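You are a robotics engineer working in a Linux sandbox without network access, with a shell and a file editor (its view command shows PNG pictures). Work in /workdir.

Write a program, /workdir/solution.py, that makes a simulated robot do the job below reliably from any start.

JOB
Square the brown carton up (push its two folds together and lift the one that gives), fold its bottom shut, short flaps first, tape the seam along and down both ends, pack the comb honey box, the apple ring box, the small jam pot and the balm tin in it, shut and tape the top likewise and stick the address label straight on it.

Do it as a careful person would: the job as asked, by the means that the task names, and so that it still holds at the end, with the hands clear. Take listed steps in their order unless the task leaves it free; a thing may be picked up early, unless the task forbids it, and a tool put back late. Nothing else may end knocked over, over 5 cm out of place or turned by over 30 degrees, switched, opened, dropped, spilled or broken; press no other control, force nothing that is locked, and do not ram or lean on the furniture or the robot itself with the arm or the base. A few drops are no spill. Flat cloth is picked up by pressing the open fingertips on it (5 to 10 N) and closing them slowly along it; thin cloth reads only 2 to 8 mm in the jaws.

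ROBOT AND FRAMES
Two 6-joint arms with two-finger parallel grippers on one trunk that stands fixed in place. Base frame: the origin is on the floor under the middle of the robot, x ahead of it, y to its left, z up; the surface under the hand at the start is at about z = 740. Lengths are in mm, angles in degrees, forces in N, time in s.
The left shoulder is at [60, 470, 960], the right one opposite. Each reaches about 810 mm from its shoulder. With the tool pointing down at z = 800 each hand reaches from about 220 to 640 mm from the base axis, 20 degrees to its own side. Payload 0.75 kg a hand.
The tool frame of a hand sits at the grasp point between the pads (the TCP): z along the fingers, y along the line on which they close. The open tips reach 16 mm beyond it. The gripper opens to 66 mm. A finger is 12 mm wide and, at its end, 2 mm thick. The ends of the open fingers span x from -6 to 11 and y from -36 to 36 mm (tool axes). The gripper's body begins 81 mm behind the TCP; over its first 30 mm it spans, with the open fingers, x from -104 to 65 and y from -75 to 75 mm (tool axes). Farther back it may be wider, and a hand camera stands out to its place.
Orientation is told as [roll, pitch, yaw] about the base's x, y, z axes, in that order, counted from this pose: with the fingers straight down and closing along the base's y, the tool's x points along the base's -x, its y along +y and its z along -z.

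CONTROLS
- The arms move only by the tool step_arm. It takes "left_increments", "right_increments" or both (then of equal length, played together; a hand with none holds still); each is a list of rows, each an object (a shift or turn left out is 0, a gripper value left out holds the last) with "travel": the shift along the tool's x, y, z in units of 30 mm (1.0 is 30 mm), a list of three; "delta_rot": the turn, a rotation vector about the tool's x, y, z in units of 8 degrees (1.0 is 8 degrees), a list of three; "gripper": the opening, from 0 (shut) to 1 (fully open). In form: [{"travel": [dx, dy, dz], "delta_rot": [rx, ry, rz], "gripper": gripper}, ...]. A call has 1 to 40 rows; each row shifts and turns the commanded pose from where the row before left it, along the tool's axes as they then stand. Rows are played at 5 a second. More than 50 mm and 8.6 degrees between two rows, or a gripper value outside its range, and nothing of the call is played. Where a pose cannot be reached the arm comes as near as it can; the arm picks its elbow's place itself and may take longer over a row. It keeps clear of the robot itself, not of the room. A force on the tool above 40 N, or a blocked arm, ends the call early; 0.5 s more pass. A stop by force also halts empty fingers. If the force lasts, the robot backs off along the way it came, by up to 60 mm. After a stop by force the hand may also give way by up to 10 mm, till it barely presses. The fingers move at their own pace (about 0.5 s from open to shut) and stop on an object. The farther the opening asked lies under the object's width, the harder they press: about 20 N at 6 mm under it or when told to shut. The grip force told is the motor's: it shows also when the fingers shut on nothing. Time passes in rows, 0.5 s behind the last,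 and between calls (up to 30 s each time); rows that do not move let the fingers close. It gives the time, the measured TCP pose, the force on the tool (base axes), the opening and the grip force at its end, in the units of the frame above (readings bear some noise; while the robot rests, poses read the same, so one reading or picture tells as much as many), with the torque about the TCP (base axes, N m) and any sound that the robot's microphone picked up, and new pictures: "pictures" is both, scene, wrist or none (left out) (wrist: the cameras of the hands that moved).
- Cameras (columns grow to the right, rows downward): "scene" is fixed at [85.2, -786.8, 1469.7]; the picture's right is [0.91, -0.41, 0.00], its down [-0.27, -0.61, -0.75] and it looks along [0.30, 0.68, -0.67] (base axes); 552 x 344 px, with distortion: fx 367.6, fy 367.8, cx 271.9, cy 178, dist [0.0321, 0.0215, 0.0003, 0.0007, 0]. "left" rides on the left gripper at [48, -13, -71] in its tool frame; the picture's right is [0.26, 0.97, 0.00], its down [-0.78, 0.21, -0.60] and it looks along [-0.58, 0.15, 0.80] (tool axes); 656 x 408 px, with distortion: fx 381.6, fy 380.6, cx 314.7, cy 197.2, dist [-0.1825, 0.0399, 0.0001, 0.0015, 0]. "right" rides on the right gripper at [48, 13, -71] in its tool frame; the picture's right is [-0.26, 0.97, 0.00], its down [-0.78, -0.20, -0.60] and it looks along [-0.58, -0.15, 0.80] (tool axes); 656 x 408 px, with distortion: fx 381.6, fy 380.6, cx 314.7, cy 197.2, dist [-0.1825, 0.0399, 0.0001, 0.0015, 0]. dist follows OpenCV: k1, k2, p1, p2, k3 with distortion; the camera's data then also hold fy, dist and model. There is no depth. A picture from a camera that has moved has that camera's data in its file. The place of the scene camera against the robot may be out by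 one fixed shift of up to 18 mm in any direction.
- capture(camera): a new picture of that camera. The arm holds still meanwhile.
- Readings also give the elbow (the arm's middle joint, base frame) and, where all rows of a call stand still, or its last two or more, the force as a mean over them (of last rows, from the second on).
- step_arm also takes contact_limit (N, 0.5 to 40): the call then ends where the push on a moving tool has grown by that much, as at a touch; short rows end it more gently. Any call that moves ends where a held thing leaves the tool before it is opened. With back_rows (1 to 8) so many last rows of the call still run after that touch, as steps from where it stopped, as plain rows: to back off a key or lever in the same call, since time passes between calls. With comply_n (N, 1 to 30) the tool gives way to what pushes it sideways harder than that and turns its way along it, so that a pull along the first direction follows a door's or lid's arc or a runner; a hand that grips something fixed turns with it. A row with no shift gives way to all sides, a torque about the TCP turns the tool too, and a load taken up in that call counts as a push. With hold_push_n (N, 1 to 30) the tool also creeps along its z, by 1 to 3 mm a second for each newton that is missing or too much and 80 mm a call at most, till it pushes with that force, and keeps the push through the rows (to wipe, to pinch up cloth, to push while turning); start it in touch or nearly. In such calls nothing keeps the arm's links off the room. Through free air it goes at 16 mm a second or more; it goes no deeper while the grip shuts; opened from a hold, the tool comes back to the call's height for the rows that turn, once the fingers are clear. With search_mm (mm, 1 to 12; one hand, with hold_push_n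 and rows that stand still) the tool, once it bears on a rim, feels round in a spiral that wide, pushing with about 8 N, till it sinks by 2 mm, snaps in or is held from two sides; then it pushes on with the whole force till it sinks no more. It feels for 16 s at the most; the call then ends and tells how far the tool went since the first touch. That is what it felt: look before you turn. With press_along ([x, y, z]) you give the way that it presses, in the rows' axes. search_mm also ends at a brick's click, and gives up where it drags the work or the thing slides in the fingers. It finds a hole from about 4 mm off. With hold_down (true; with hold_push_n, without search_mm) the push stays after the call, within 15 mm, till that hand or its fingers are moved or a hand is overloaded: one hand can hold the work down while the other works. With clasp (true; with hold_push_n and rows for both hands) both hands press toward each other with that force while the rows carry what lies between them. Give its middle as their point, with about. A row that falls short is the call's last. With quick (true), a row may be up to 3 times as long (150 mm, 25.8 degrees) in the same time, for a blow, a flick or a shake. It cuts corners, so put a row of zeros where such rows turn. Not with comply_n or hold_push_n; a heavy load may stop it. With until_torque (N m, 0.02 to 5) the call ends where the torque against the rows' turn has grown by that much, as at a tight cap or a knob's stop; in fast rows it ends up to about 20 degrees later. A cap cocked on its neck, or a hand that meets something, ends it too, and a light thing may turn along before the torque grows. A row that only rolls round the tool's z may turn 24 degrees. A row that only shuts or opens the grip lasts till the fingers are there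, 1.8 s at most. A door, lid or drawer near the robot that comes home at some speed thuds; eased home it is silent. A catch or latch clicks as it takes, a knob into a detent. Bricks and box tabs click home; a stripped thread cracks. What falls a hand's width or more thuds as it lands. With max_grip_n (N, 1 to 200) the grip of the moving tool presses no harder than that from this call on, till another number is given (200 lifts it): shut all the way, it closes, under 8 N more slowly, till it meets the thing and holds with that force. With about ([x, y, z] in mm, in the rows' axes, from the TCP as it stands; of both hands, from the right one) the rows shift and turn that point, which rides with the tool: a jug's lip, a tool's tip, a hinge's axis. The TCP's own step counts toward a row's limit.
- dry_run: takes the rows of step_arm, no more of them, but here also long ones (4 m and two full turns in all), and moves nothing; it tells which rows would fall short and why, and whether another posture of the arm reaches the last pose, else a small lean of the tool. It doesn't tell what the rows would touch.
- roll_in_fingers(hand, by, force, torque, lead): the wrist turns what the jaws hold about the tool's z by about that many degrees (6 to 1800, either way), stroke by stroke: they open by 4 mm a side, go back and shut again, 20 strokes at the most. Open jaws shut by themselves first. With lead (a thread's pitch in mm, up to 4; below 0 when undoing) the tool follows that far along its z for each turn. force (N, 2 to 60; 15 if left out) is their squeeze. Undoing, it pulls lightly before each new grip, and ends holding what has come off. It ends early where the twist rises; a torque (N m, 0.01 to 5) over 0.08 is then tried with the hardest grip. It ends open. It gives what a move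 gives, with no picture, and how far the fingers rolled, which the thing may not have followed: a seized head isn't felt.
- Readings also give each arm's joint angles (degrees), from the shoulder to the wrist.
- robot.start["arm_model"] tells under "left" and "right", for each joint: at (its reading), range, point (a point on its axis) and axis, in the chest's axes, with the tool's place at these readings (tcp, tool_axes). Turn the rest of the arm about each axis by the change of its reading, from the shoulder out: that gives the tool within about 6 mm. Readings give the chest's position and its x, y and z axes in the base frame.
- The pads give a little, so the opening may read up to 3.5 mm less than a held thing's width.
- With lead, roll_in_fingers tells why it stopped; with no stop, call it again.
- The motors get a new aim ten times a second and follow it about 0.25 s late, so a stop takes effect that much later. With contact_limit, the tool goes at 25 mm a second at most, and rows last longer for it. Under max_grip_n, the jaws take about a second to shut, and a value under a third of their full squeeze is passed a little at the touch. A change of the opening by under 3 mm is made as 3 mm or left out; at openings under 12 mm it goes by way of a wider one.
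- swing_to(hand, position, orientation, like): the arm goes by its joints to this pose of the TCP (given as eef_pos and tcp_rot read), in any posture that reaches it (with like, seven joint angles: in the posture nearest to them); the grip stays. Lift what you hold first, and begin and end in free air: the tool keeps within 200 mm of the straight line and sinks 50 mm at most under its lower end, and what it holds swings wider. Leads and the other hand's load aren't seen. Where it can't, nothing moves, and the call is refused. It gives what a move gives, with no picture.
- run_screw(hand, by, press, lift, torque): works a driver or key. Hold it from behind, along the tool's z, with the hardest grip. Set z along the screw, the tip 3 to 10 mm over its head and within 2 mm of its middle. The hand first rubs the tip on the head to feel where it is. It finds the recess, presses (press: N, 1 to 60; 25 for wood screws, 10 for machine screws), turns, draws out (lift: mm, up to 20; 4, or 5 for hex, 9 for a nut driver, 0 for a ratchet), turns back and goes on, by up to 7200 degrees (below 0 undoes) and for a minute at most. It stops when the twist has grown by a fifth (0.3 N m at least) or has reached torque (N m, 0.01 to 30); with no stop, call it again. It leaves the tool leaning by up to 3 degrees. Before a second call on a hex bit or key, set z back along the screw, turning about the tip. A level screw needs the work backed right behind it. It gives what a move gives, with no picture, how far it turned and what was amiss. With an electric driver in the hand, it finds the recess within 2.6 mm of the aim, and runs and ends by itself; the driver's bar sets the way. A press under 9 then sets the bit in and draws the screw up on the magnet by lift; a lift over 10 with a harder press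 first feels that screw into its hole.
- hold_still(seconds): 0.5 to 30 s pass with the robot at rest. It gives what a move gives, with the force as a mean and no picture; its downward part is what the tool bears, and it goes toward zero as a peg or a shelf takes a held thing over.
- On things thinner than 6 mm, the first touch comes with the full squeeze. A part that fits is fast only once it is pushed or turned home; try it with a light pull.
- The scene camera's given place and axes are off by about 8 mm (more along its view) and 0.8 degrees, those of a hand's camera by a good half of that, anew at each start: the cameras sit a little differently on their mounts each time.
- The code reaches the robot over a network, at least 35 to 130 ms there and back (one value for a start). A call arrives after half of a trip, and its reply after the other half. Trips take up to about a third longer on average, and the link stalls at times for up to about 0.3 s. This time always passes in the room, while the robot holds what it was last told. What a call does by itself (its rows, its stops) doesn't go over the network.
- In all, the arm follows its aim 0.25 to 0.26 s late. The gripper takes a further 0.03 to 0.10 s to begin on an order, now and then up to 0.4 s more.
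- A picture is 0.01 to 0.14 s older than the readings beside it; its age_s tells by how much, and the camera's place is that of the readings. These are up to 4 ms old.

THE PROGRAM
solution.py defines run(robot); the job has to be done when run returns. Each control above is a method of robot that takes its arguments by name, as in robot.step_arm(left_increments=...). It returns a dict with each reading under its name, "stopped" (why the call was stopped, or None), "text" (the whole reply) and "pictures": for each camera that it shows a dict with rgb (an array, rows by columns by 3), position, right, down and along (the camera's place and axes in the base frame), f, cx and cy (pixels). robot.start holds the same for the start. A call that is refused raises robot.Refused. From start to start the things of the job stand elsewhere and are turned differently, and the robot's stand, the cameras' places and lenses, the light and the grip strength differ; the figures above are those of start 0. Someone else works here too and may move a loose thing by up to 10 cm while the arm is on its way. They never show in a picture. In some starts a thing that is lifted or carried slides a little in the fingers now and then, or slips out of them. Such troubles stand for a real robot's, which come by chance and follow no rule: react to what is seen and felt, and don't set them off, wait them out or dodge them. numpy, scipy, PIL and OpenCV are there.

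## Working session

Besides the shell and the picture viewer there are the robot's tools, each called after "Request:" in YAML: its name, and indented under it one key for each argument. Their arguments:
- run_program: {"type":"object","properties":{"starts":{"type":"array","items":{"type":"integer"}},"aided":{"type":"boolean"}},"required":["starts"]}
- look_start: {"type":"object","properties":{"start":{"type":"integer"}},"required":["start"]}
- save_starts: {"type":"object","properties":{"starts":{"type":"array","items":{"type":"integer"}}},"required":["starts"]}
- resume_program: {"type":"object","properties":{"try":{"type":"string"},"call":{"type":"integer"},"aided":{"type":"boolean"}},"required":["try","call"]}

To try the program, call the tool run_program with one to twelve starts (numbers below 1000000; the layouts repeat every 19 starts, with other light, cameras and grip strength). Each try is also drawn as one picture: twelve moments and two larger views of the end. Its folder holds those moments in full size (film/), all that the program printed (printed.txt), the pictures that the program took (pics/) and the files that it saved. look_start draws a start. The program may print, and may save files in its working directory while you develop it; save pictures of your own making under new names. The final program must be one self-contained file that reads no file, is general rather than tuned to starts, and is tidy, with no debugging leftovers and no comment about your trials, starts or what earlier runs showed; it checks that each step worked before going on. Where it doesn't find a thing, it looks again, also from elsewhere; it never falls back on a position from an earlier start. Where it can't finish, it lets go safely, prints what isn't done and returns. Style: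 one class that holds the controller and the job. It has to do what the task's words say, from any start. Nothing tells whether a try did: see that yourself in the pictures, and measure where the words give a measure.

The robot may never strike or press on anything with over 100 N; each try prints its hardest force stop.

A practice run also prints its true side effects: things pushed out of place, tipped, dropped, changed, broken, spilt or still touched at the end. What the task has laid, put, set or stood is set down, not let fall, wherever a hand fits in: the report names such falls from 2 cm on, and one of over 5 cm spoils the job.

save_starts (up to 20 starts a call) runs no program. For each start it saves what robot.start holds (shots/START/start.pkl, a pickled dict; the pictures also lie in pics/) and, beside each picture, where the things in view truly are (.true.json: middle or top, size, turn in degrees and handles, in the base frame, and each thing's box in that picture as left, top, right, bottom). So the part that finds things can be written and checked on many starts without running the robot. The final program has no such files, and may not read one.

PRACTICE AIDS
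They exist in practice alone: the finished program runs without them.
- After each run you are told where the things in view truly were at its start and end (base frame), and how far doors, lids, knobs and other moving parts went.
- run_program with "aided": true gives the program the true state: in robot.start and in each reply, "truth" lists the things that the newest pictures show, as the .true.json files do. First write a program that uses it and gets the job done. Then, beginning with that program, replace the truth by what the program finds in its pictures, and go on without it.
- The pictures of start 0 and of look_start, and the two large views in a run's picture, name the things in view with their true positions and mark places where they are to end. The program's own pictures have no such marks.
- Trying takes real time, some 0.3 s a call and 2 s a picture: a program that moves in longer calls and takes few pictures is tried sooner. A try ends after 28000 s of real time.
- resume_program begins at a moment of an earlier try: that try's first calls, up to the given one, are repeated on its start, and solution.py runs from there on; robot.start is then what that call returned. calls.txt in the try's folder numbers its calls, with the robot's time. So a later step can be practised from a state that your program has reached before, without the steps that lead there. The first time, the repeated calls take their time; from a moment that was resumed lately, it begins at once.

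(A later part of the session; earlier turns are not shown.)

```bash
cd /workdir; cat src/k_pack.py src/l_label.py; cat dev/mon.py dev/e38.py dev/devkit.py
```

```text
    # ---------------------------------------------------------------- packing

    @staticmethod
    def good_grasp(name, place, style, up=0, opening=OPEN):
        """The pose that grips a good across its width. The style is the hand's turn, its tilt about the jaws and its shift along the good."""
        height, (swing, tilt, slide) = GOODS[name][2], style
        axes = turn(Z, place[2] + swing) @ frame(-Z, x=X)
        middle = vec(*place[:2], TABLE + max(9, height - 22) + 17 * cos(tilt) + 5 * abs(sin(tilt)) + up)
        return middle + slide * axes[:, 0], axes @ turn(Y, tilt), opening

    def grasp_room(self, hand, name, place, style):
        """How much room a hand has to take a good from a place or to set it there."""
        own = self.things.pop(name)
        room = self.leeway(**{hand: [self.good_grasp(name, place, style, up) for up in (80, 45, 20, 0)]})
        self.things[name] = own
        return room

    @staticmethod
    def grasp_styles(name):
        boxy = GOODS[name][0] > GOODS[name][1]
        return [(swing, tilt, slide) for swing in range(0, 360, 180 if boxy else 15) for tilt in (0, 12, -12, 24, -24, 36, -36)
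                for slide in ((-3, -18, 12, -32, 26) if boxy else (0,))]

    def stowing_grasp(self, name, place):
        """The right hand's roomiest upright grip on a good, the only kind that fits into the carton: room and style."""
        boxy = GOODS[name][0] > GOODS[name][1]
        return max((min(15, self.grasp_room('right', name, place, style)) - abs(wrap(place[2] + style[0] - 40)) / 200, style)
                   for style in ((swing, 0, -12 * boxy) for swing in range(0, 360, 180 if boxy else 30)))

    def good_gap(self, name, place):
        """How far a good at this place would be from the other things."""
        half = (GOODS[name][0] - GOODS[name][1]) / 2
        balls = [(*vec(*place[:2], TABLE + 15) + side * half * turn(Z, place[2])[:, 0], 34 if half else 28) for side in (-1, 1)]
        return self.gap(np.array(balls), self.obstacles(name))

    def free_places(self, name, xs, ys):
        """Places on the table for a good, each with its distance from the other things."""
        places = [(x, y, yaw) for x in xs for y in ys for yaw in range(0, 180, 20 if GOODS[name][0] > GOODS[name][1] else 180)]
        return [(gap, place) for gap, place in ((self.good_gap(name, place), place) for place in places) if gap > 6 and self.on_table(place) > 30]

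    def rated_grasps(self, name, place):
        """The grips on a good, best first: room, hand and style."""
        return sorted(((min(10, self.grasp_room(hand, name, place, style)) - abs(style[1]) / 30 - abs(style[2] + 3) / 8, hand, style)
                       for hand in HANDS for style in self.grasp_styles(name)), reverse=True)

    def plan_carry(self, name, places):
        """The roomiest way to carry a good to one of the rated places: room, hand, place and style."""
        best = -np.inf, None, None, None
        for pick_room, hand, style in self.rated_grasps(name, self.places[name])[:8]:
            for rating, (x, y, yaw) in sorted(places, reverse=True)[:20]:
                for spin in range(0, 360, 180 if GOODS[name][0] > GOODS[name][1] else 45):
                    if min(pick_room, rating) > best[0]:
                        room = min(pick_room, rating, self.grasp_room(hand, name, (x, y, yaw + spin), style))
                        best = max(best, (room, hand, (x, y, yaw + spin), style), key=lambda plan: plan[0])
        return best

    def plan_relay(self, name):
        """How to bring a good to where the right hand can grip it upright."""
        return self.plan_carry(name, [(min(gap, self.stowing_grasp(name, place)[0]), place)
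                                      for gap, place in self.free_places(name, range(295, 420, 20), range(-45, 70, 15))])

    def plan_aside(self, name):
        """How to put a good out of the way."""
        return self.plan_carry(name, [(gap / 4, place) for gap, place in self.free_places(name, range(310, 500, 30), range(150, 400, 30))])

    def pick(self, hand, name, style):
        """True if the hand has the good."""
        self.travel(hand, *self.good_grasp(name, self.places[name], style, 80))
        if not self.still_there(name, hand):
            return False
        self.move(**{hand: self.good_grasp(name, self.places[name], style, 35)}, rest=1)
        self.settle(hand, tolerance=1)
        if not self.still_there(name, hand):
            return False
        self.move(**{hand: self.good_grasp(name, self.places[name], style)}, speed=50)
        self.grip(hand, 0, max_grip_n=9)
        if not self.has(hand, name):
            self.grip(hand, OPEN, max_grip_n=200)
            self.shift(hand, 80 * Z, speed=90)
            return False
        (position, axes), self.style = self.goal_pose(hand), style
        middle, along = self.things.pop(name)[0].mean(axis=0), turn(Z, self.places[name][2])[:, 0] * (GOODS[name][0] - GOODS[name][1]) / 2
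        self.load[hand] = [(*(middle + side * along - position) @ axes, 32) for side in (-1, 1)]
        self.shift(hand, 80 * Z, speed=90)
        return self.keeps(hand, name)

    def has(self, hand, name):
        return abs(self.opening(hand) + 1.5 - GOODS[name][1]) < 5

    def keeps(self, hand, name):
        """False if a thing has slipped out of the hand. It is then looked for where it may have fallen."""
        if self.opening(hand) > 15:
            return True
        self.load[hand], self.in_hand = [], None
        self.grip(hand, OPEN, max_grip_n=200)
        self.search(name)
        return False

    def set_down(self, hand, name, place, style):
        self.travel(hand, *self.good_grasp(name, place, style, 80, 0))
        if not self.keeps(hand, name):
            return
        self.move(**{hand: self.good_grasp(name, place, style, 20, 0)})
        self.move(**{hand: self.good_grasp(name, place, style, -2, 0)}, speed=35, rest=1)
        self.grip(hand, OPEN, max_grip_n=200)
        self.load[hand] = []
        self.note(name, place)
        self.shift(hand, 80 * Z, speed=90)

    def carry(self, name, plan):
        room, hand, place, style = plan
        if room < -2:
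            raise RuntimeError(f'there is no room to move the {name}')
        self.park(HANDS[hand == 'left'])
        if self.pick(hand, name, style):
            self.set_down(hand, name, place, style)

    def drag_good(self, name):
        """Slide a good that no hand can grip to a roomier place, with the finger ends pressed on its top."""
        start = self.places[name]
        least = min(3, self.good_gap(name, start) - 1)
        ends = [start + turn(Z, heading) @ X * far for heading in range(0, 360, 30) for far in (35, 60, 90)]
        ends = [end for end in ends if end[0] > min(start[0], 290) and all(self.good_gap(name, place) > least for place in np.linspace(start, end, 6))]
        end = max(ends, key=lambda end: self.rated_grasps(name, end)[0][0] - np.linalg.norm(end - start) / 40, default=start)
        if ends and self.drag(name, vec(*start[:2], TABLE + GOODS[name][2]), end - start):
            self.note(name, end)

    def relay(self, name):
        """Bring a good within the right hand's reach, after putting aside the goods that are in the way."""
        plan = self.plan_relay(name)
        if plan[0] < 1:
            self.drag_good(name)
            plan = self.plan_relay(name)
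        for other in [other for other in GOODS if other in self.places and other != name]:
            if plan[0] < 3:
                solids = self.things.pop(other)
                better = self.plan_relay(name)
                self.things[other] = solids
                if better[0] > plan[0] + 1:
                    self.carry(other, self.plan_aside(other))
                    plan = self.plan_relay(name)
        self.carry(name, plan)

    def stow(self, name, end, lean):
        """Lower the held good at one end of the carton, leaning so that it comes to lie by a long wall. False if it is lost on the way."""
        _, width, height = GOODS[name]
        axes, side = turn(X, lean) @ frame(-Z, x=end * X), np.sign(lean)
        floor = -96 + width / 2 * sin(abs(lean)) + (max(9, height - 22) + 17) * cos(lean)

        def at(aside, up, opening=None):
            return self.deck(vec(42 * end, 83 * sin(lean) + side * aside, up), axes, opening)

        self.travel('right', *at(8, 150))
        if not self.keeps('right', name):
            return False
        self.move(right=at(8, 75), rest=1)
        self.settle('right')
        self.move(right=[at(8, 28), at(-5, 14), at(-5, -20), at(3, floor + 12)], speed=50)
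        self.move(right=at(5, floor - 1), speed=25, rest=1)
        self.grip('right', min(OPEN, width + 12), max_grip_n=200)
        self.load['right'] = []
        self.move(right=[at(-6, floor + 25), at(-3, 14), at(5, 28), at(5, 130)], speed=60)
        del self.places[name]
        return True

    def pack_good(self, name, end, lean):
        """True once the good is in the carton."""
        if self.stowing_grasp(name, self.places[name])[0] < 3:
            self.relay(name)
        self.park('left')
        room, style = self.stowing_grasp(name, self.places[name])
        return room > -2 and self.pick('right', name, style) and self.stow(name, end, lean)

    def pack_goods(self):
        for name, end, lean in zip(GOODS, (-1, 1, -1, 1), (25, 25, -15, -15)):
            self.insist(self.pack_good, name, end, lean)
        self.locate(*HANDS)

    # ---------------------------------------------------------------- labelling

    def take_label(self, pitch, skew):
        """Pinch the end of the label that overhangs its feeder, and draw it off. False if the feeder has been moved."""
        x, y, heading = self.places['label feeder']

        def at(back, up, opening):
            return tip(vec(x, y, LABEL_TOP + up) - turn(Z, heading) @ X * (LABEL[0] / 2 - 12 + back), pointing(heading + skew, pitch, -90), opening)

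        self.travel('left', *at(40, 10, 24))
        if not self.rehearsal and not self.still_there('label feeder', 'left'):
            return False
        self.move(at(25, 0, 24), rest=1)
        self.settle('left')
        self.move(at(0, -1, 24), speed=30, rest=1)
        self.grip('left', 0)
        self.move([at(12, 2, 0), at(40, 15, 0), at(60, 130, 0)], speed=50)
        self.label_grip = turn(Y, 27 - pitch) @ pointing(skew, pitch, -90)
        self.load['left'] = [(3, 0, 45, 25), (3, 0, 85, 30)]
        return True

    def lay_label(self, heading, pitch, flip):
        """Lay the label along the far flap, its free end first; pin it with the right hand, let go and rub it down."""
        def left(slope, back=0, up=0, opening=0):
            reach = LABEL[0] - 12
            return self.deck(*tip(vec(LABEL[0] / 2 - reach * cos(slope) - back, 44, 5 + reach * sin(slope) + up), self.label_grip, opening))

        def right(along, up, opening=44):
            return self.deck(*tip(vec(along, 44, 3 + up), pointing(180 + heading, pitch, flip), opening, (3 + 5 * cos(flip), 0, 17)))

        def dabs(alongs, opening):
            return [right(along, up, opening) for along in alongs for up in (12, -6, -6, 12)]

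        self.travel('left', *left(36, 0, 45))
        self.load['left'] = []
        self.move(left(36, 0, 12), rest=1)
        self.settle('left', tolerance=1)
        self.move([left(slope) for slope in (36, 27, 18, 9, 2)], speed=30)
        self.travel('right', *right(42, 50))
        self.move(right=dabs((42, 4), 44)[:-1], speed=40)
        self.move([left(2, 0, 4, 10), left(2, 25, 5, 10), left(2, 70, 60, 10)], speed=30)
        self.move(right=[right(4, 12)] + dabs((-28, -47), 58) + dabs((-40, 0, 40), 16) + dabs((48, 26, -4), 58) + [right(0, 70)], speed=45)

    def label_on_carton(self, shots):
        """How surely the label is seen on the carton, and by how many degrees it is askew."""
        height = self.deck(2 * Z, Z)[0][2] - TABLE
        zones = [(height, 'white', (0, 0, 57, 38), None), (height, 'tinted', (0, 0, 63, 44), (0, 0, 57, 38))]
        score, place = self.match(shots, zones, self.deck(44 * Y, Z)[0][:2], (50, 40), self.carton_yaw() + np.arange(-24, 25.), 2.)
        return score, place[2] - self.carton_yaw()

    def stick_label(self):
        """True once the label is on the carton."""
        self.park('right')
        self.search('label feeder')
        if self.perform(self.take_label, (16, 20, 25, 30), (0, -8, 8, -16, 16, -24), touch=('label feeder',)):
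            self.perform(self.lay_label, (0, 20, -20, 40, -40), (70, 55, 80), (0, 180))
            self.park('left')
            score, askew = self.label_on_carton(self.locate(*HANDS))
            if score > .5 and abs(askew) > 6:
                print(f'The label is {abs(askew):.0f} degrees askew.')
            return score > .5
        return False
def tape_signs(s, shots):
    r = np.ones(16) if fake() else CartonJob.tape_signs(s, shots); print('  tape', ' '.join('-' if np.isnan(x) else f'{100 * x:.0f}' for x in r)); return r
def label_on_carton(s, shots):
    r = (1, 0) if fake() else CartonJob.label_on_carton(s, shots); t = s.T.get('address label'); m, R = tcarton(s)[:2]
    print('  label', np.round(r, 2), 'true', t and ((s.true(t['centre']) - m) @ R).round(), t and wrap(t['yaw'] + s.gyaw - np.degrees(np.arctan2(R[1, 0], R[0, 0])), 90), t and t['tilt']); return r
def still_there(s, name, hand):
    if fake(): return True
    r = CartonJob.still_there(s, name, hand)
    if not r: print(f'  #{s.robot.n} not there:', name)
    return r
def gun_in_hand(s):
    if fake(): return
    s.look('scene', 'right'); t = s.T['red tape gun']; p, R = s.pose('right'); G = R @ GUN_GRIP[1].T
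    print('  gun in hand', (GUN_GRIP[0] + (s.true(t['centre']) - p) @ G).round(), (GUN_GRIP[0] + (s.true(t['handles'][0]) - p) @ G).round(), 'g', s.opening('right'), 'old' * (t['_n'] != s.robot.n))
def take_gun(s):
    r = CartonJob.take_gun(s)
    if r: gun_in_hand(s)
    return r
def put_gun_down(s): gun_in_hand(s); CartonJob.put_gun_down(s)
def deckof(s):
    m, R = tcarton(s)[:2]; u = R[:, 0]; return m + 51 * Z, np.column_stack([u, np.cross(Z, u), Z])
def truegun(s):
    from scipy.optimize import least_squares
    t = s.T['red tape gun']; c = s.true(t['centre']); h = s.true(t['handles'][0]); tp, tR = s.pose('right'); G0 = tR @ s.in_hand[1].T
    def f(r):
        G = turn(r, 1) @ G0
        return np.r_[c + G @ vec(-94, -17, 0) - h, 1.5 * (np.degrees(np.arccos(np.clip(G[2, 2], -1, 1))) - t['tilt']), .1 * r]
    return c, turn(least_squares(f, np.zeros(3)).x, 1) @ G0
def aim_gun(s):
    if fake(): s.fit_gun = lambda shots: GUN_GRIP
    s.fits = []; r = CartonJob.aim_gun(s)
    if fake(): del s.fit_gun
    elif r and 'red tape gun' in s.T:
        c, G = truegun(s); o, D = deckof(s); p, R = s.pose('right'); o2, D2 = s.deck(0 * Z, np.eye(3))[:2]
        print(f'  #{s.robot.n} aim', (s.in_hand[0] - GUN_GRIP[0]).round(), turn_vector(s.in_hand[1] @ GUN_GRIP[1].T).round(), 'seen', ((p + R @ ((ROLLER - s.in_hand[0]) @ s.in_hand[1]) - o2) @ D2).round(), 'true', ((c + G @ ROLLER - o) @ D).round(), s.carton.flaps[0].round())
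< truncated lines 277-280 >
...int(f'  #{s.robot.n} stood g', s.opening('right'))
def roll(s, *spots, **k):
    if s.rehearsal: return CartonJob.roll(s, *spots, **k)
    r = CartonJob.roll(s, *spots, **k)
    if fake(): return ['rip'] * 3 + ['snap'] * (spots[-1][0] < -100)
    (p, R), (p0, R0) = s.pose('right'), s.goal_pose('right'); a = (ROLLER - s.in_hand[0]) @ s.in_hand[1]
    s.lags = getattr(s, 'lags', '') + ' ' + ','.join(f'{x:.0f}' for x in (p + R @ a - p0 - R0 @ a) @ s.deck(Z, np.eye(3))[1]) + ''.join(x[0] for x in r).replace('s', 'S')
    if spots[-1][1] >= 130: print('  lags', s.lags); s.lags = ''
    return r
def stow(s, name, *a):
    r = CartonJob.stow(s, name, *a)
    if not fake(): s.look('scene', 'right'); t = s.T[name]; m, R = tcarton(s)[:2]; print(f'  #{s.robot.n} stowed', name, r, ((s.true(t['centre']) - m) @ R).round(), 'tilt', t['tilt'])
    return r
def drag(s, name, spot, shift): r = CartonJob.drag(s, name, spot, shift); print(f'  #{s.robot.n} drag', name, shift.round(), r); return r
def carry(s, name, plan): print(f'  #{s.robot.n} carry', name, round(plan[0]), plan[1:]); return CartonJob.carry(s, name, plan)
for f in (aim_gun, stand_up, tape_signs, label_on_carton, still_there, take_gun, put_gun_down, roll, stow, drag, carry): setattr(Dev, f.__name__, f)
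def marked(*names):
    for n in names:
        def f(s, *a, _n=n, _f=getattr(Dev, n), **k):
            r = _f(s, *a, **k)
            if not s.rehearsal: s.mark(next(_n + x for x in ('', '2', '3', '4', '5', '6', '7', '8', '9', 'x') if _n + x not in s.marks or x == 'x'))
            return r
        f.__name__ = n; setattr(Dev, n, f)
def setup(s, crutch=True):
    s.show = ''; s.quiet = True; s.crutch = crutch; marked('lay_gun_ready', 'open_up', 'set_upright', 'fold_flaps', 'aim_gun', 'run_tape', 'lay_down', 'pack_good', 'take_label')
if fake():
    def grip(s, h, o, **k):
        f = traceback.extract_stack()[-2].name
        return CartonJob.grip(s, h, {'grip_gun': 22, 'pick': 50}.get(f, o) if o == 0 else o, **k)
    Dev.grip = grip; Dev.has = Dev.keeps = lambda *a: True
    Dev.opening = lambda s, h: max(2.5, CartonJob.opening(s, h))
    Dev.feel_down = lambda s, *h: [TABLE] * len(h)
def exp(s):
    setup(s, False); steps(s, 'square_carton', 'shut_and_tape_bottom'); s.let_go()

import pickle, base64, os, time, traceback
np.set_printoptions(precision=1, suppress=True, linewidth=220)
def print(*a):
    with open('out.txt', 'a') as f: f.write(re.sub(r'(?<=\S) +', ' ', ' '.join(str(x) for x in a)).replace('[ ', '[').replace('. ', ' ').replace('.]', ']') + '\n')
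def startno(): return int(os.getcwd().split('start')[-1].split('_')[0].split('/')[0])
def cs(a): return np.cos(np.radians(a))
def sn(a): return np.sin(np.radians(a))
def RPY(*a): return Rotation.from_euler('xyz', a, degrees=True).as_matrix() @ TOOL_DOWN
class Proxy:
    def __init__(s, robot): s.r = robot; s.start = robot.start; s.Refused = robot.Refused; s.n = 0; s.log = []; s.T = {}; s.note(robot.start, 'start', {}, 0); s.job = None
    def note(s, rep, name, kw, inc=1):
        s.n += inc
        for t in rep.get('truth') or []: s.T[t['name'].replace('brown carton ', '')] = {**t, '_n': s.n}
        s.log.append(dict(n=s.n, call=name, kw={k: (len(v) if k.endswith('ments') else v) for k, v in kw.items()}, rep={k: v for k, v in rep.items() if k not in ('pictures', 'truth', 'arm_model')}, T=dict(s.T)))
        for c, p in (rep.get('pictures') or {}).items(): cv2.imwrite(f'c{s.n:03d}_{c}.png', p['rgb'][..., ::-1])
        return rep
    def __getattr__(s, name): return lambda **kw: s.note(getattr(s.r, name)(**kw), name, kw)
class Dev(CartonJob):
    show = ''; gyaw = 0; gauge = np.zeros(3)
    def __init__(s, robot):
        s.shots = []; s.marks = {}
        if not STATE: super().__init__(Proxy(robot))
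        else:
            s.robot = Proxy(robot)
            st = pickle.loads(base64.b64decode(STATE)); s.robot.n = st.pop('_n'); s.robot.T = {**{k: {**t, '_n': -1} for k, t in st.pop('_T').items()}, **s.robot.T}; s.__dict__.update(st)
            s.reading.update(robot.start); s.__dict__.setdefault('load', {h: [] for h in HANDS}); s.__dict__.setdefault('in_hand', None); s.rehearsal = None; s.sounds = []
            s.stand = s.boxes([block((-300, 150), (-620, 620), (700, 805)), block((-160, -40), (-60, 60), (800, 1800))])
    @property
    def T(s): return s.robot.T
    def mark(s, name):
        st = {k: v for k, v in s.__dict__.items() if k not in ('robot', 'shots', 'marks', 'reading', 'tc')}
        st['reading'] = {k: v for k, v in s.reading.items() if k not in ('pictures', 'truth', 'arm_model', 'text')}
        s.marks[name] = pickle.dumps({**st, '_n': s.robot.n, '_T': s.T}); print(f'== {name} #{s.robot.n} {s.reading["clock"]:.0f}s cpu{time.process_time():.0f}')
    def develop(s, *a):
        s.shots.append(dict(args=(a[0], {**a[1], 'rgb': None}, *a[2:]), n=s.robot.n, T=dict(s.T))); return super().develop(*a)
    def W(s):
        c = [(T['_n'], 180 - T['now'] if k == 'back wall' else T['now']) for k, T in s.T.items() if k.endswith(' wall')]
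        return 65.4 if fake() and max(c)[1] > 132 else round(max(c)[1], 1)
    def status(s):
        T = s.T; o = ''
        if 'C' in s.show and 'brown carton' in T: t = T['brown carton']; m, R = s.tc()[:2]; o += f"C{m.round().astype(int)} y{np.degrees(np.arctan2(R[1, 0], R[0, 0])):.0f} t{np.degrees(np.arccos(np.abs(R[2]).max())):.0f} W{s.W():.0f} "
        if 'G' in s.show and 'red tape gun' in T: t = T['red tape gun']; o += f"G{t['centre']} y{t['yaw']} t{t['tilt']} h{t['handles'][0]} "
        for e in ('bottom', 'top'):
            if e[0] in s.show: o += e[0] + '[' + ' '.join(f"{w[0]}{T[f'{w} {e} flap']['now']:.0f}" for w in ('left', 'right', 'front', 'back') if f'{w} {e} flap' in T) + '] '
        return o
    def anchor(s, h):
        s.why = s.reading.get('stopped') or ' '.join(l[30:] for l in s.reading['text'].split('\n') if 'out of reach' in l) or getattr(s, 'why', None); super().anchor(h)
    def play(s, tracks, **kw):
        if s.rehearsal: return s.rehearse_rows(tracks)
        s.why = None; n0 = len(s.robot.log); ok = super().play(tracks, **kw); s.why = s.why or next((x["rep"]["stopped"][8:60] for x in s.robot.log[n0:] if x["rep"].get("stopped")), None); L = s.reading; o = f"#{s.robot.n} {L['clock']:.0f}s "
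        s.robot.log[-1].update(aim=dict(s.aim), goal=dict(s.goal), drift=dict(s.drift), trim=dict(s.trim), offset=dict(s.offset), tracks={h: np.array([t[0] for t in tr]) for h, tr in tracks.items()})
        for h in tracks:
            p = s.pose(h)[0]; o += f"{h[0].upper()}{p.round().astype(int)} e{(p - s.goal_pose(h)[0]).round().astype(int)} F{s.force(h).round().astype(int)} g{s.opening(h):.0f} "
        o = ' '.join((o + (s.status() if kw.get('pictures') else '')).replace('.0,', ',').replace('.0]', ']').replace('.0 ', ' ').split()).replace('[ ', '[')
        extra = [l for l in L['text'].split('\n') if any(w in l for w in ('short', 'sound', 'clear of', 'slid', 'left the'))]
        if ok and getattr(s, 'quiet', 0) and not extra and not (s.why and 'held thing' not in s.why): return ok
        print(o + (f" STOP {s.why[:110]}" if s.why else '') + (' ' + ' '.join(extra)[:160] if extra else '')); return ok
    def calibrate(s, shots):
        c = super().calibrate(shots); t = s.T.get('brown carton')
        if t and c is not None: s.gyaw = c[2] - t['yaw']; s.gauge = vec(*c[:2], 0) - turn(Z, s.gyaw) @ vec(*t['centre'][:2], 0)
        print('flat', c); return c
    def tplace(s, name):
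        t = s.T.get({'tape gun': 'red tape gun', 'label feeder': 'address label'}.get(name, name))
        if not t: return None
        p = np.r_[s.true(t['centre'])[:2], t['yaw'] + s.gyaw + 90 * (name in ('label feeder', 'leaflet'))]
        return p - 107 * turn(Z, p[2])[:, 0] * (name == 'leaflet')
    def sight(s, name, shots, near=None):
        if fake(): return 1, s.places[name].copy()
        score, p = super().sight(name, shots, near); t = s.tplace(name); e = None if t is None else np.r_[(p - t)[:2], wrap((p - t)[2], 180) * (name not in ('balm tin', 'small jam pot'))]
        if score < .55 or (e is not None and np.abs(e).max() > (25 if name == 'leaflet' else 4.5)) or not getattr(s, 'quiet', 0): print(f'  #{s.robot.n} find {name} {score:.2f}', p.round(), 'err', None if e is None else e.round())
        return score, p
    def true(s, p): return turn(Z, s.gyaw) @ vec(*p) + s.gauge
    def tpose(s, name): t = s.T[name]; return s.true(t['centre']), turn(Z, t['yaw'] + s.gyaw)
    def tc(s):
        """true carton: middle, axes, square, flaps"""
        T = s.T; sides = ('front', 'right', 'back', 'left'); sq = s.W()
        fl = np.array([[T.get(f'{w} {e} flap', {}).get('now', 0) for w in sides] for e in ('bottom', 'top')])
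        so = s.carton_solids(vec(0, 0, 0), np.eye(3), sq, fl); names = [n for w in sides for n in ('brown carton' if w == 'front' else w + ' wall', w + ' bottom flap', w + ' top flap')]
        for back in (0, 1, 2, 3, 5, 99):
            top = max(T[n]['_n'] for n in names if n in T); use = [(x.mean(0), s.true(T[n]['centre'])) for n, x in zip(names, so) if n in T and T[n]['_n'] >= top - back]
            if len(use) > 3: break
        a, b = map(np.array, zip(*use)); R = Rotation.align_vectors(b - b.mean(0), a - a.mean(0))[0].as_matrix()
        return b.mean(0) - R @ a.mean(0), R, sq, fl
    def pc(s):
        m, R, sq, fl = s.tc(); s.things['carton'] = s.carton_solids(m, R, sq, fl); print(f'   carton {m.round()} yaw {np.degrees(np.arctan2(R[1, 0], R[0, 0])):.1f} v {R[:, 1].round(2).tolist()} sq {sq} flaps(f r b l) {fl.round().astype(int).tolist()}'); return m, R, sq, fl
    def best_style(s, action, *c, **k):
        t = time.process_time(); r = super().best_style(action, *c, **k); print(f'  {action.__name__} room {r[0]:.0f} {[x for x in r[1] if np.isscalar(x)]}') if (r[0] < 6 or not getattr(s, 'quiet', 0)) and traceback.extract_stack()[-2].name == 'perform' else 0; return r
    def go(s, left=None, right=None, **kw):
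        s.move_joints(*[None if t is None else [inverse(h, *w[:2]) for w in (t if isinstance(t, list) else [t])] for h, t in zip(HANDS, (left, right))], **kw)
    def peek(s, h, eye, target, up=None, off=10):
        best = None; d = unit(vec(*target) - eye)
        for a in range(0, 360, 10):
            R = frame(d, y=vec(.01, .02, 1)) @ turn(Z, a) @ turn(X, -off) @ s.mount[h][1].T; q = inverse(h, eye - R @ s.mount[h][0], R)
            if joint_margin(q) > 6:
                c = np.abs(q - s.goal[h])[3:].sum() + 4 * max(0, 900 - min(x[:, 2].min() for x in s.hand_solids(h, q, 66)))
                if best is None or c < best[0]: best = c, q
        if best is None: return print('no view')
        s.move_joints(**{h: best[1]}, opening=OPEN); return s.look(h)[0]
    def dump(s):
        pickle.dump(dict(log=s.robot.log, marks=s.marks, shots=s.shots, mount=s.mount, balance=s.balance, offset=s.offset, mount_error=s.mount_error), open('log.pkl', 'wb'))
STATE = None
def run(robot):
    s = Dev(robot)
    try: exp(s)
    except Exception: print(traceback.format_exc()[-1200:])
    finally: s.dump()

def fake(): return 'fake' in os.getcwd()
def why(s, **poses):
    o = {}; B = []
    for h, p in poses.items():
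        q = inverse(h, *p[:2])
        if q is None: o[h] = None; continue
        b = s.arm_balls(h, q, (p[2] if len(p) > 2 and p[2] is not None else s.opening(h))); B.append(b)
        o[h] = dict(q=q.round().astype(int).tolist(), stand=round(s.gap(b, s.stand) - 38), **{k: (round(s.gap(b[:8], s.boxes(v))), round(s.gap(b[8:], s.boxes(v)))) for k, v in s.things.items() if s.gap(b, s.boxes(v)) < 30})
    if len(B) == 2: d = np.linalg.norm(B[0][:, None, :3] - B[1][None, :, :3], axis=2) - B[0][:, 3:] - B[1][:, 3]; o['apart'] = round(d.min()), tuple(int(x) for x in np.unravel_index(d.argmin(), d.shape))
    print(o)
def tcarton(s):
    m, R, sq, fl = s.tc()
    if abs(R[2, 1]) > .8:
        u = R[:, 0] * (1 if R[1, 0] < 0 else -1)
        if R[1, 0] > 0: fl = fl[:, [2, 3, 0, 1]]
        if R[2, 1] > 0: fl = fl[::-1][:, [2, 1, 0, 3]]; sq = 180 - sq
        u = unit(u * (1, 1, 0)); R = np.column_stack([u, -Z, np.cross(Z, u)])
    return m, R, sq, fl
def fit_carton(s, shots, guess):
    if fake(): return 999, 999, guess
    r = CartonJob.fit_carton(s, shots, guess); s.fits = getattr(s, 'fits', []) + [r[:2]]; return r
def locate(s, *a, **k):
    s.fits = []; old = s.carton
    try: shots = CartonJob.locate(s, *a, **k); o = ''
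    except RuntimeError as e:
        if not getattr(s, 'crutch', 0) or 'should be' not in str(e): print(s.fits); raise
        shots = []; o = 'LOST'
    c = s.carton; o += f'  #{s.robot.n} carton {c.middle[:2].round().astype(int)} y{s.carton_yaw():.0f} sq{c.square:.0f} ' + ' '.join(f'{a}/{b}' for a, b in s.fits)
    if 'brown carton' in s.T and not fake():
        m, R, sq, fl = tcarton(s); e = np.r_[c.middle - m, wrap(s.carton_yaw() - np.degrees(np.arctan2(R[1, 0], R[0, 0]))), c.square - sq]
        if np.abs(e).max() > 3.5: o += f' err{e.round().astype(int)}'
        if np.abs(fl - c.flaps).max() > 8 or ((fl > 8) & (fl < 86)).any(): o += f' {c.flaps[0].round().astype(int)} true{fl.round().astype(int).ravel()}'
        if getattr(s, 'crutch', 0) and (np.abs(e).max() > 9 or 'LOST' in o): s.note_carton(s.shape(m, R, sq, np.where(fl > 85, 90, fl))); o += ' CRUTCH'
    print(' '.join(o.split()).replace('[ ', '[')); return shots
Dev.fit_carton = fit_carton; Dev.locate = locate
def marked(*names):
    for n in names:
        def f(s, *a, _n=n, **k):
            r = getattr(CartonJob, _n)(s, *a, **k)
            if not s.rehearsal: s.mark(next(_n + x for x in ('', '2', '3', '4', '5', '6', '7', '8', '9', 'x') if _n + x not in s.marks or x == 'x'))
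            return r
        f.__name__ = n; setattr(Dev, n, f)
STEPS = ['square_carton', 'shut_and_tape_bottom', 'turn_carton_over', 'pack_goods', 'shut_and_tape_top', 'put_gun_back', 'label_carton']
def steps(s, first=STEPS[0], last=STEPS[-1]):
    for n in STEPS[STEPS.index(first):STEPS.index(last) + 1]: getattr(s, n)(); s.mark(n)
def trace(s, *names):
    """carton pose after each move"""
    base = CartonJob.move
    def move(s, *a, **k):
        if s.rehearsal or names and not any(f.name in names for f in traceback.extract_stack()): return base(s, *a, **k)
        q = s.quiet; r = base(s, *a, **k); s.look('scene'); m, R, sq, fl = s.tc(); u = R[:, 0] * -np.sign(R[1, 0]); line = next(f.lineno for f in traceback.extract_stack()[::-1] if f.name not in ('move', 'move_both', 'shift', 'roll', '<lambda>'))
        print(f' #{s.robot.n}', m.round().astype(int), f'{np.degrees(np.arctan2(u[1], u[0])):.1f} sq{sq:.0f}', fl[int(R[2, 1] > 0)].round().astype(int), *[h[0] + str((s.pose(h)[0] - s.goal_pose(h)[0]).round().astype(int)) + f'{np.linalg.norm(s.force(h)):.0f}N' for h in HANDS]); return r
    Dev.move = move
Dev.trace = trace
```

```bash
cd /workdir/dev; cat t56.py t57.py lib.py; for k in 50 55 41; do echo "--- $k"; grep -v "^  File\|^    " ../runs/064_start$k/out.txt | cut -c1-260 | head -60; done
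```

```text
from lib import *
for d in sorted(glob.glob('/workdir/runs/05[5789]_*')):
    try: D = pickle.load(open(d + '/log.pkl', 'rb'))
    except Exception: continue
    L = [x for x in D['log']]; off = D['offset']
    def ed(x, h, goal=False):
        p, R = forward(h, (x['goal'][h] if goal else rq(x['rep'], h)) + off[h]); c = p + block((-2, 8), vec(-1, 1) * (x['rep'][h + '_grip_width'] / 2 + 2), [17]) @ R.T
        return p + R @ vec(8, 0, 17), c[:, 2].min(), R
    for i, x in enumerate(L[:-3]):
        y = L[i + 1]
        if 'tracks' not in y or 'tracks' not in x or len(y['tracks']) < 2 or len(x['tracks']) < 2: continue
        a, b = ed(x, 'right', 1)[0], ed(y, 'right', 1)[0]; l = ed(y, 'left', 1)[0]
        if l[2] < 752 and a[2] < 757 and 60 < b[2] - a[2] < 95 and np.linalg.norm(a - l) > 370:
            u = unit((a - l) * (1, 1, 0)); w = L[i - 1]; nxt = next((z for z in L[i + 2:] if z['T']['brown carton']['_n'] > y['n']), L[-1]); T = nxt['T']
            W = max((T[k]['_n'], 180 - T[k]['now'] if k == 'back wall' else T[k]['now']) for k in T if k.endswith(' wall'))[1]
            el, ml, Rl = ed(x, 'left'); er, mr, Rr = ed(x, 'right'); F = lambda z, h: vec(*z['rep'][h + '_ft_force'])
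            low = min(ed(z, 'right')[1] for z in L[i - 8:i] if 'right_eef_pos' in z['rep'])
            print(d[14:17], d[23:].ljust(2), f"{x['n']:3d} {'OPEN' if W > 20 else '    '} L e{el[2] - 740:4.1f} low{ml - 740:4.1f} g{x['rep']['left_grip_width']:2.0f} R e{er[2] - 740:4.1f} tab{low - 740:4.1f} d{er[2] - low:4.1f} g{x['rep']['right_grip_width']:2.0f} lean{np.degrees(np.arcsin(-Rr[:, 2] @ u)):.1f} roll{np.degrees(np.arcsin(Rr[2, 1])):4.1f} span{(er - el) @ u:5.0f} Fr{(F(x, 'right') - F(w, 'right')) @ u:3.0f} Fl{(F(x, 'left') - F(w, 'left')) @ u:4.0f} yaw{np.degrees(np.arctan2(u[1], u[0])):.0f}")
from lib import *
# per-call force and lag during taping
r, a, b = sys.argv[1], int(sys.argv[2]), int(sys.argv[3])
D = load(r)
for x in D['log']:
    if a <= x['n'] <= b:
        rep = x['rep']; o = f"{x['n']} {x['call']} {rep['clock']:.0f}s "
        for h in HANDS:
            p = forward(h, rq(rep, h) + D['offset'][h])[0]
            g = forward(h, x['goal'][h] + D['offset'][h])[0] if 'goal' in x else p
            o += f"{h[0]}{p.round().astype(int)} e{(p - g).round().astype(int)} F{np.round(rep[h + '_ft_force']).astype(int)} "
        print(' '.join(o.split()).replace('[ ', '['), rep.get('stopped') or '', ' '.join(l for l in rep['text'].split('\n') if 'sound' in l or 'hear' in l))
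from core import *
import pickle, glob, sys, time
np.set_printoptions(precision=1, suppress=True, linewidth=220)
def rundir(r): return sorted(glob.glob(f'/workdir/runs/{r}'))[-1]
def load(r): return pickle.load(open(rundir(r) + '/log.pkl', 'rb'))
def RPY(*a): return Rotation.from_euler('xyz', a, degrees=True).as_matrix() @ TOOL_DOWN
def offline(r, mark=None, calibrated=True, ns=None):
    D = load(r); s = CartonJob.__new__(CartonJob); s.mount = D['mount']; s.balance = D.get('balance') or {h: np.ones(3) for h in HANDS + ('scene',)}
    if mark: s.__dict__.update(pickle.loads(D['marks'][mark]))
    s.offset = D['offset'] if calibrated else {h: np.zeros(6) for h in HANDS}
    s.mount_error = D['mount_error'] if calibrated else {h: np.zeros(6) for h in HANDS + ('scene',)}
    shots = []
    for x in D['shots']:
        if ns is not None and x['n'] not in ns: continue
        if 'args' not in x:
            x['args'] = (x['name'], dict(rgb=x['rgb'], f=x['focal'][0], fy=x['focal'][1], cx=x['middle'][0], cy=x['middle'][1], dist=x['dist'], position=x['given'][0], right=x['given'][1][:, 0], down=x['given'][1][:, 1], along=x['given'][1][:, 2]), x['joints'], x['openings'])
        if x['args'][1]['rgb'] is None: x['args'][1]['rgb'] = cv2.imread(f"{rundir(r)}/c{x['n']:03d}_{x['args'][0]}.png")[..., ::-1]
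        sh = s.develop(*x['args']); sh.n = x['n']; sh.T = x['T']; shots.append(sh)
    return s, shots, D
def save(im, f='m'): cv2.imwrite(f'/workdir/v/{f}.png', np.clip(im, 0, 255).astype(np.uint8)[..., ::-1] if im.ndim == 3 else np.clip(im, 0, 255).astype(np.uint8))
def tile(ims, cols, scale=1.):
    ims = [cv2.resize(i, None, fx=scale, fy=scale, interpolation=cv2.INTER_AREA if scale < 1 else cv2.INTER_CUBIC) for i in ims]
    H = max(i.shape[0] for i in ims); W = max(i.shape[1] for i in ims); o = np.zeros((H * -(-len(ims) // cols), W * cols, 3), np.uint8)
    for j, i in enumerate(ims): o[j // cols * H:j // cols * H + i.shape[0], j % cols * W:j % cols * W + i.shape[1]] = i if i.ndim == 3 else i[..., None]
    return o
def rq(rep, h):
    r = vec(*rep[h + '_joint angles'])[[0, 1, 3, 4, 5, 6]]; return inverse(h, vec(*rep[h + '_eef_pos']), RPY(*rep[h + '_tcp_rot']), r)
def draw(s, sh, solids, col=(255, 0, 255)):
    im = sh.raw.copy()
    if hasattr(sh, 'seen'): im[~sh.seen] //= 2
    for so in solids:
        cs, _ = cv2.findContours(s.outline(sh, [so]), cv2.RETR_EXTERNAL, cv2.CHAIN_APPROX_SIMPLE); cv2.drawContours(im, cs, -1, col, 1)
    cv2.putText(im, f'{sh.n} {sh.name}', (5, 20), 0, .7, (255, 255, 0), 2); return im
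--- 50
flat [308.1 -157.6 -93.9]
  #16 find tape gun 0.51 [364 -531 12] err [-1 -0 2]
== lay_gun_ready #25 89s cpu21
#51 carton [300 -246] y-94 sq3 74/317 262/359 255/359
#76 carton [300 -250] y-94 sq3 74/318 271/371 265/375 [3 5 11 1] true[1 0 0 0 0 0 0 0]
#102 carton [300 -253] y-94 sq2 73/314 262/357 267/365 [3 6 12 0] true[0 0 0 0 0 0 0 0]
#128 carton [298 -257] y-93 sq3 67/329 267/361 266/356
#145 366s R[282 -486 755] e[0 0 0] F[-6 0 6] g29 STOP stopped in row 4 (right hand): the force on the tool passed its limit at 42 N (the readings are from after the
#156 carton [298 -260] y-93 sq2 71/314 269/351 277/371 [3 6 15 0] true[0 0 0 0 0 0 0 0]
#180 carton [298 -262] y-93 sq3 68/320 269/354 264/349
Traceback (most recent call last):
RuntimeError: the carton does not open

--- 55
flat [319.6 -243.2 -61.4]
== lay_gun_ready #14 50s cpu18
  open_carton room 3 [30, 0, 30, 0, 0]
#37 124s L[279 -113 757] e[0 0 1] F[-3 8 0] g15 R[470 -470 910] e[0 0 0] F[1 0 -1] g15 STOP stopped in row 11 (right hand): the force on the tool passed its limit at 40 N (the readings are from after th
#43 carton [363 -320] y-62 sq2 104/321 349/383 348/383
  open_carton room 3 [15, 0, 30, 0, -2]
#67 carton [365 -325] y-61 sq2 110/326 349/390 343/387
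  open_carton room 4 [15, 0, 30, 0, 1.5]
#93 carton [364 -325] y-61 sq3 109/323 341/382 340/382
  open_carton room 2 [15, 0, 30, 0, -3.5]
#116 340s L[272 -126 772] e[0 0 1] F[-3 11 0] g23 R[463 -453 921] e[0 0 0] F[0 0 -1] g15 STOP stopped in row 15 (right hand): the force on the tool passed its limit at 40 N (the readings are from after th
#121 carton [365 -296] y-57 sq2 64/292 336/375 338/376
  open_carton room -8 [30, 0, 0, 0, 0]
Traceback (most recent call last):
RuntimeError: there is no room to open carton

--- 41
flat [291.8 -266.1 -93.9]
== lay_gun_ready #14 50s cpu18
#39 carton [292 -357] y-91 sq2 104/267 243/353 245/359 [-9 4 1 -3] true[1 0 0 -1 0 0 0 0]
#64 carton [294 -361] y-90 sq3 106/264 258/366 253/358 [-8 4 9 -2] true[1 0 0 -1 0 0 0 0]
#88 carton [299 -365] y-88 sq3 93/271 253/348 246/345
#114 carton [326 -352] y-85 sq51 195/277 197/280 65/331
== open_up #114 306s cpu32
#117 315s R[156 -395 941] e[0 0 0] F[-1 -2 -2] g66 STOP ached as far as the arm can: row 16 (row 16: the arm would meet the robot's body; short by 3.0 mm and 3.0 degr
#119 316s R[160 -391 938] e[0 0 0] F[1 -2 -2] g66 STOP ached as far as the arm can: row 1 (row 1: the arm would meet the robot's body; short by 4.0 mm and 3.0 degree
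#121 319s R[161 -387 936] e[0 0 0] F[0 -2 -3] g30 STOP ached as far as the arm can: row 1 (row 1: the arm would meet the robot's body; short by 6.0 mm and 4.0 degree
  #124 stood g 0.0
#129 carton [327 -354] y-85 sq51 65/261 164/236 24/256
== set_upright #129 340s cpu34
#132 350s R[127 -348 923] e[0 0 0] F[-1 -1 -1] g66 STOP ached as far as the arm can: row 15 (row 15: the arm would meet the robot's body; short by 6.0 mm and 3.0 degr
#134 352s R[141 -350 917] e[0 0 0] F[0 0 -1] g66 STOP ached as far as the arm can: row 2 (row 2: the arm would meet the robot's body; short by 12.0 mm and 4.0 degre
#136 354s R[140 -349 917] e[0 0 0] F[1 -4 -1] g30 STOP ached as far as the arm can: row 1 (row 1: the arm would meet the robot's body; short by 11.0 mm and 4.0 degre
  #139 stood g 0.0
#144 carton [327 -353] y-84 sq51 64/279 164/241 27/264
== set_upright2 #144 376s cpu35
#147 385s R[126 -348 923] e[0 0 0] F[0 -1 -1] g66 STOP ached as far as the arm can: row 15 (row 15: the arm would meet the robot's body; short by 8.0 mm and 4.0 degr
#149 386s R[142 -350 917] e[0 0 0] F[1 0 0] g66 STOP ached as far as the arm can: row 2 (row 2: the arm would meet the robot's body; short by 10.0 mm and 3.0 degre
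#151 388s R[142 -349 916] e[0 0 0] F[0 -4 -1] g30 STOP ached as far as the arm can: row 1 (row 1: the arm would meet the robot's body; short by 11.0 mm and 3.0 degre
  #154 stood g 0.0
#159 carton [327 -354] y-84 sq51 69/292 161/236 31/250
== set_upright3 #159 410s cpu36
#162 419s R[125 -348 923] e[0 -1 0] F[1 0 -2] g66 STOP ached as far as the arm can: row 15 (row 15: the arm would meet the robot's body; short by 8.0 mm and 5.0 degr
#164 420s R[141 -350 917] e[0 0 0] F[0 -4 -1] g66 STOP ached as far as the arm can: row 2 (row 2: the arm would meet the robot's body; short by 7.0 mm and 2.0 degree
#166 422s R[141 -348 916] e[0 0 0] F[1 -3 1] g30 STOP ached as far as the arm can: row 1 (row 1: the arm would meet the robot's body; short by 10.0 mm and 3.0 degre
  #169 stood g 0.0
#174 carton [327 -353] y-85 sq51 69/287 165/239 24/251
== set_upright4 #174 444s cpu38
Traceback (most recent call last):
RuntimeError: set upright keeps failing
```

```bash
cd /workdir/dev; sed -i "s#05\[5789\]_\*'#' + sys.argv[1]#" t56.py; python3 t56.py '06[34]_*'
```

```text
063 19  32      L e 2.7 low-1.4 g 0 R e 8.0 tab-1.4 d 9.4 g22 lean18.3 roll 0.7 span  411 Fr 15 Fl -15 yaw-91
063 19  38      L e 2.9 low-1.2 g 0 R e 4.3 tab 1.8 d 2.5 g22 lean18.4 roll 0.4 span  410 Fr 19 Fl -12 yaw-91
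063 19  45      L e 2.7 low-1.4 g 0 R e 3.1 tab-0.5 d 3.6 g22 lean18.3 roll 0.5 span  410 Fr 13 Fl -14 yaw-91
063 19  52      L e 2.9 low-1.2 g 0 R e 2.1 tab-1.0 d 3.1 g22 lean18.4 roll 0.4 span  409 Fr 18 Fl -12 yaw-91
063 19  59      L e 2.7 low-1.4 g 0 R e 1.8 tab-1.3 d 3.1 g23 lean18.1 roll 0.9 span  408 Fr 13 Fl -12 yaw-91
064 38  30 OPEN L e 2.3 low-1.8 g 0 R e 6.5 tab-1.2 d 7.8 g22 lean18.1 roll 0.9 span  412 Fr 13 Fl -12 yaw-91
064 39  45 OPEN L e 3.5 low 0.2 g22 R e 6.7 tab-2.5 d 9.2 g30 lean17.9 roll 0.7 span  411 Fr  9 Fl -17 yaw-53
064 40  44      L e 2.3 low-1.8 g 0 R e 5.3 tab-0.7 d 6.0 g30 lean18.1 roll 0.6 span  411 Fr 14 Fl -15 yaw-99
064 40  69      L e 2.3 low-1.8 g 0 R e 4.9 tab-1.1 d 5.9 g30 lean18.2 roll 0.8 span  411 Fr 13 Fl -11 yaw-96
064 40  95 OPEN L e 2.5 low-1.6 g 0 R e 7.3 tab-1.0 d 8.3 g30 lean18.2 roll 0.7 span  411 Fr 17 Fl -13 yaw-93
064 41  32      L e 3.1 low-0.9 g 0 R e 6.9 tab-2.1 d 9.0 g30 lean17.0 roll 1.5 span  414 Fr 18 Fl -18 yaw-89
064 41  57      L e 3.4 low-0.9 g 0 R e 5.4 tab-2.2 d 7.6 g30 lean17.0 roll 1.6 span  414 Fr 16 Fl -16 yaw-87
064 41  81      L e 3.3 low-1.0 g 0 R e10.6 tab-2.0 d12.6 g30 lean16.8 roll 1.6 span  413 Fr 23 Fl -17 yaw-85
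064 41 107 OPEN L e 3.5 low-0.8 g 0 R e 6.3 tab-2.1 d 8.4 g30 lean16.7 roll 1.7 span  414 Fr 17 Fl -20 yaw-84
064 42  45 OPEN L e 2.9 low-0.5 g30 R e 4.5 tab-2.6 d 7.1 g30 lean18.8 roll 0.3 span  409 Fr 10 Fl -16 yaw-80
064 45  43 OPEN L e 1.8 low-2.6 g 0 R e 5.7 tab-0.7 d 6.5 g30 lean18.7 roll 0.1 span  410 Fr  8 Fl  -6 yaw-94
064 48  43 OPEN L e 2.2 low-1.1 g14 R e 6.4 tab-2.1 d 8.5 g30 lean18.5 roll 0.8 span  412 Fr  7 Fl -14 yaw-92
064 50  44      L e 2.5 low-0.8 g31 R e 5.8 tab-1.5 d 7.3 g30 lean18.0 roll 1.6 span  411 Fr 20 Fl -20 yaw-94
064 50  69      L e 2.7 low-0.6 g31 R e 4.2 tab-1.3 d 5.6 g30 lean17.9 roll 0.6 span  411 Fr 16 Fl -20 yaw-94
064 50  95      L e 2.6 low-0.7 g30 R e 8.1 tab-1.5 d 9.6 g30 lean17.9 roll 0.8 span  411 Fr 16 Fl -18 yaw-94
064 50 121      L e 2.8 low-0.4 g30 R e 2.0 tab-1.2 d 3.2 g30 lean18.3 roll 0.5 span  411 Fr 19 Fl -21 yaw-94
064 50 149      L e 2.8 low-0.5 g30 R e 8.2 tab-1.4 d 9.6 g30 lean17.7 roll 1.2 span  411 Fr 14 Fl -15 yaw-93
064 50 173      L e 3.0 low-0.2 g31 R e 9.4 tab-1.4 d10.9 g30 lean18.0 roll 1.4 span  411 Fr 17 Fl -19 yaw-93
064 52  44 OPEN L e 1.2 low-2.0 g23 R e 7.9 tab-1.1 d 9.0 g30 lean18.0 roll 0.9 span  410 Fr 11 Fl -17 yaw-65
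064 53  50 OPEN L e 1.7 low-2.4 g 0 R e 5.5 tab-2.2 d 7.7 g30 lean18.1 roll 1.0 span  411 Fr 12 Fl -14 yaw-87
064 54  78 OPEN L e 1.8 low-2.3 g 0 R e 8.0 tab-0.8 d 8.7 g 0 lean22.7 roll-7.3 span  410 Fr 11 Fl -13 yaw-82
064 55  33      L e 2.5 low-0.7 g15 R e 8.0 tab-2.5 d10.5 g15 lean17.6 roll 0.8 span  410 Fr 11 Fl -18 yaw-61
064 55  60      L e 2.5 low-0.8 g22 R e12.6 tab 1.5 d11.2 g15 lean18.4 roll 0.7 span  404 Fr  2 Fl -10 yaw-60
064 55  86      L e 7.2 low 3.9 g23 R e12.9 tab 6.9 d 6.1 g15 lean18.4 roll 0.3 span  399 Fr  4 Fl  -7 yaw-59
064 55 112      L e 7.5 low 4.3 g23 R e 3.6 tab-2.7 d 6.3 g15 lean18.2 roll 0.3 span  405 Fr  8 Fl -10 yaw-59
```

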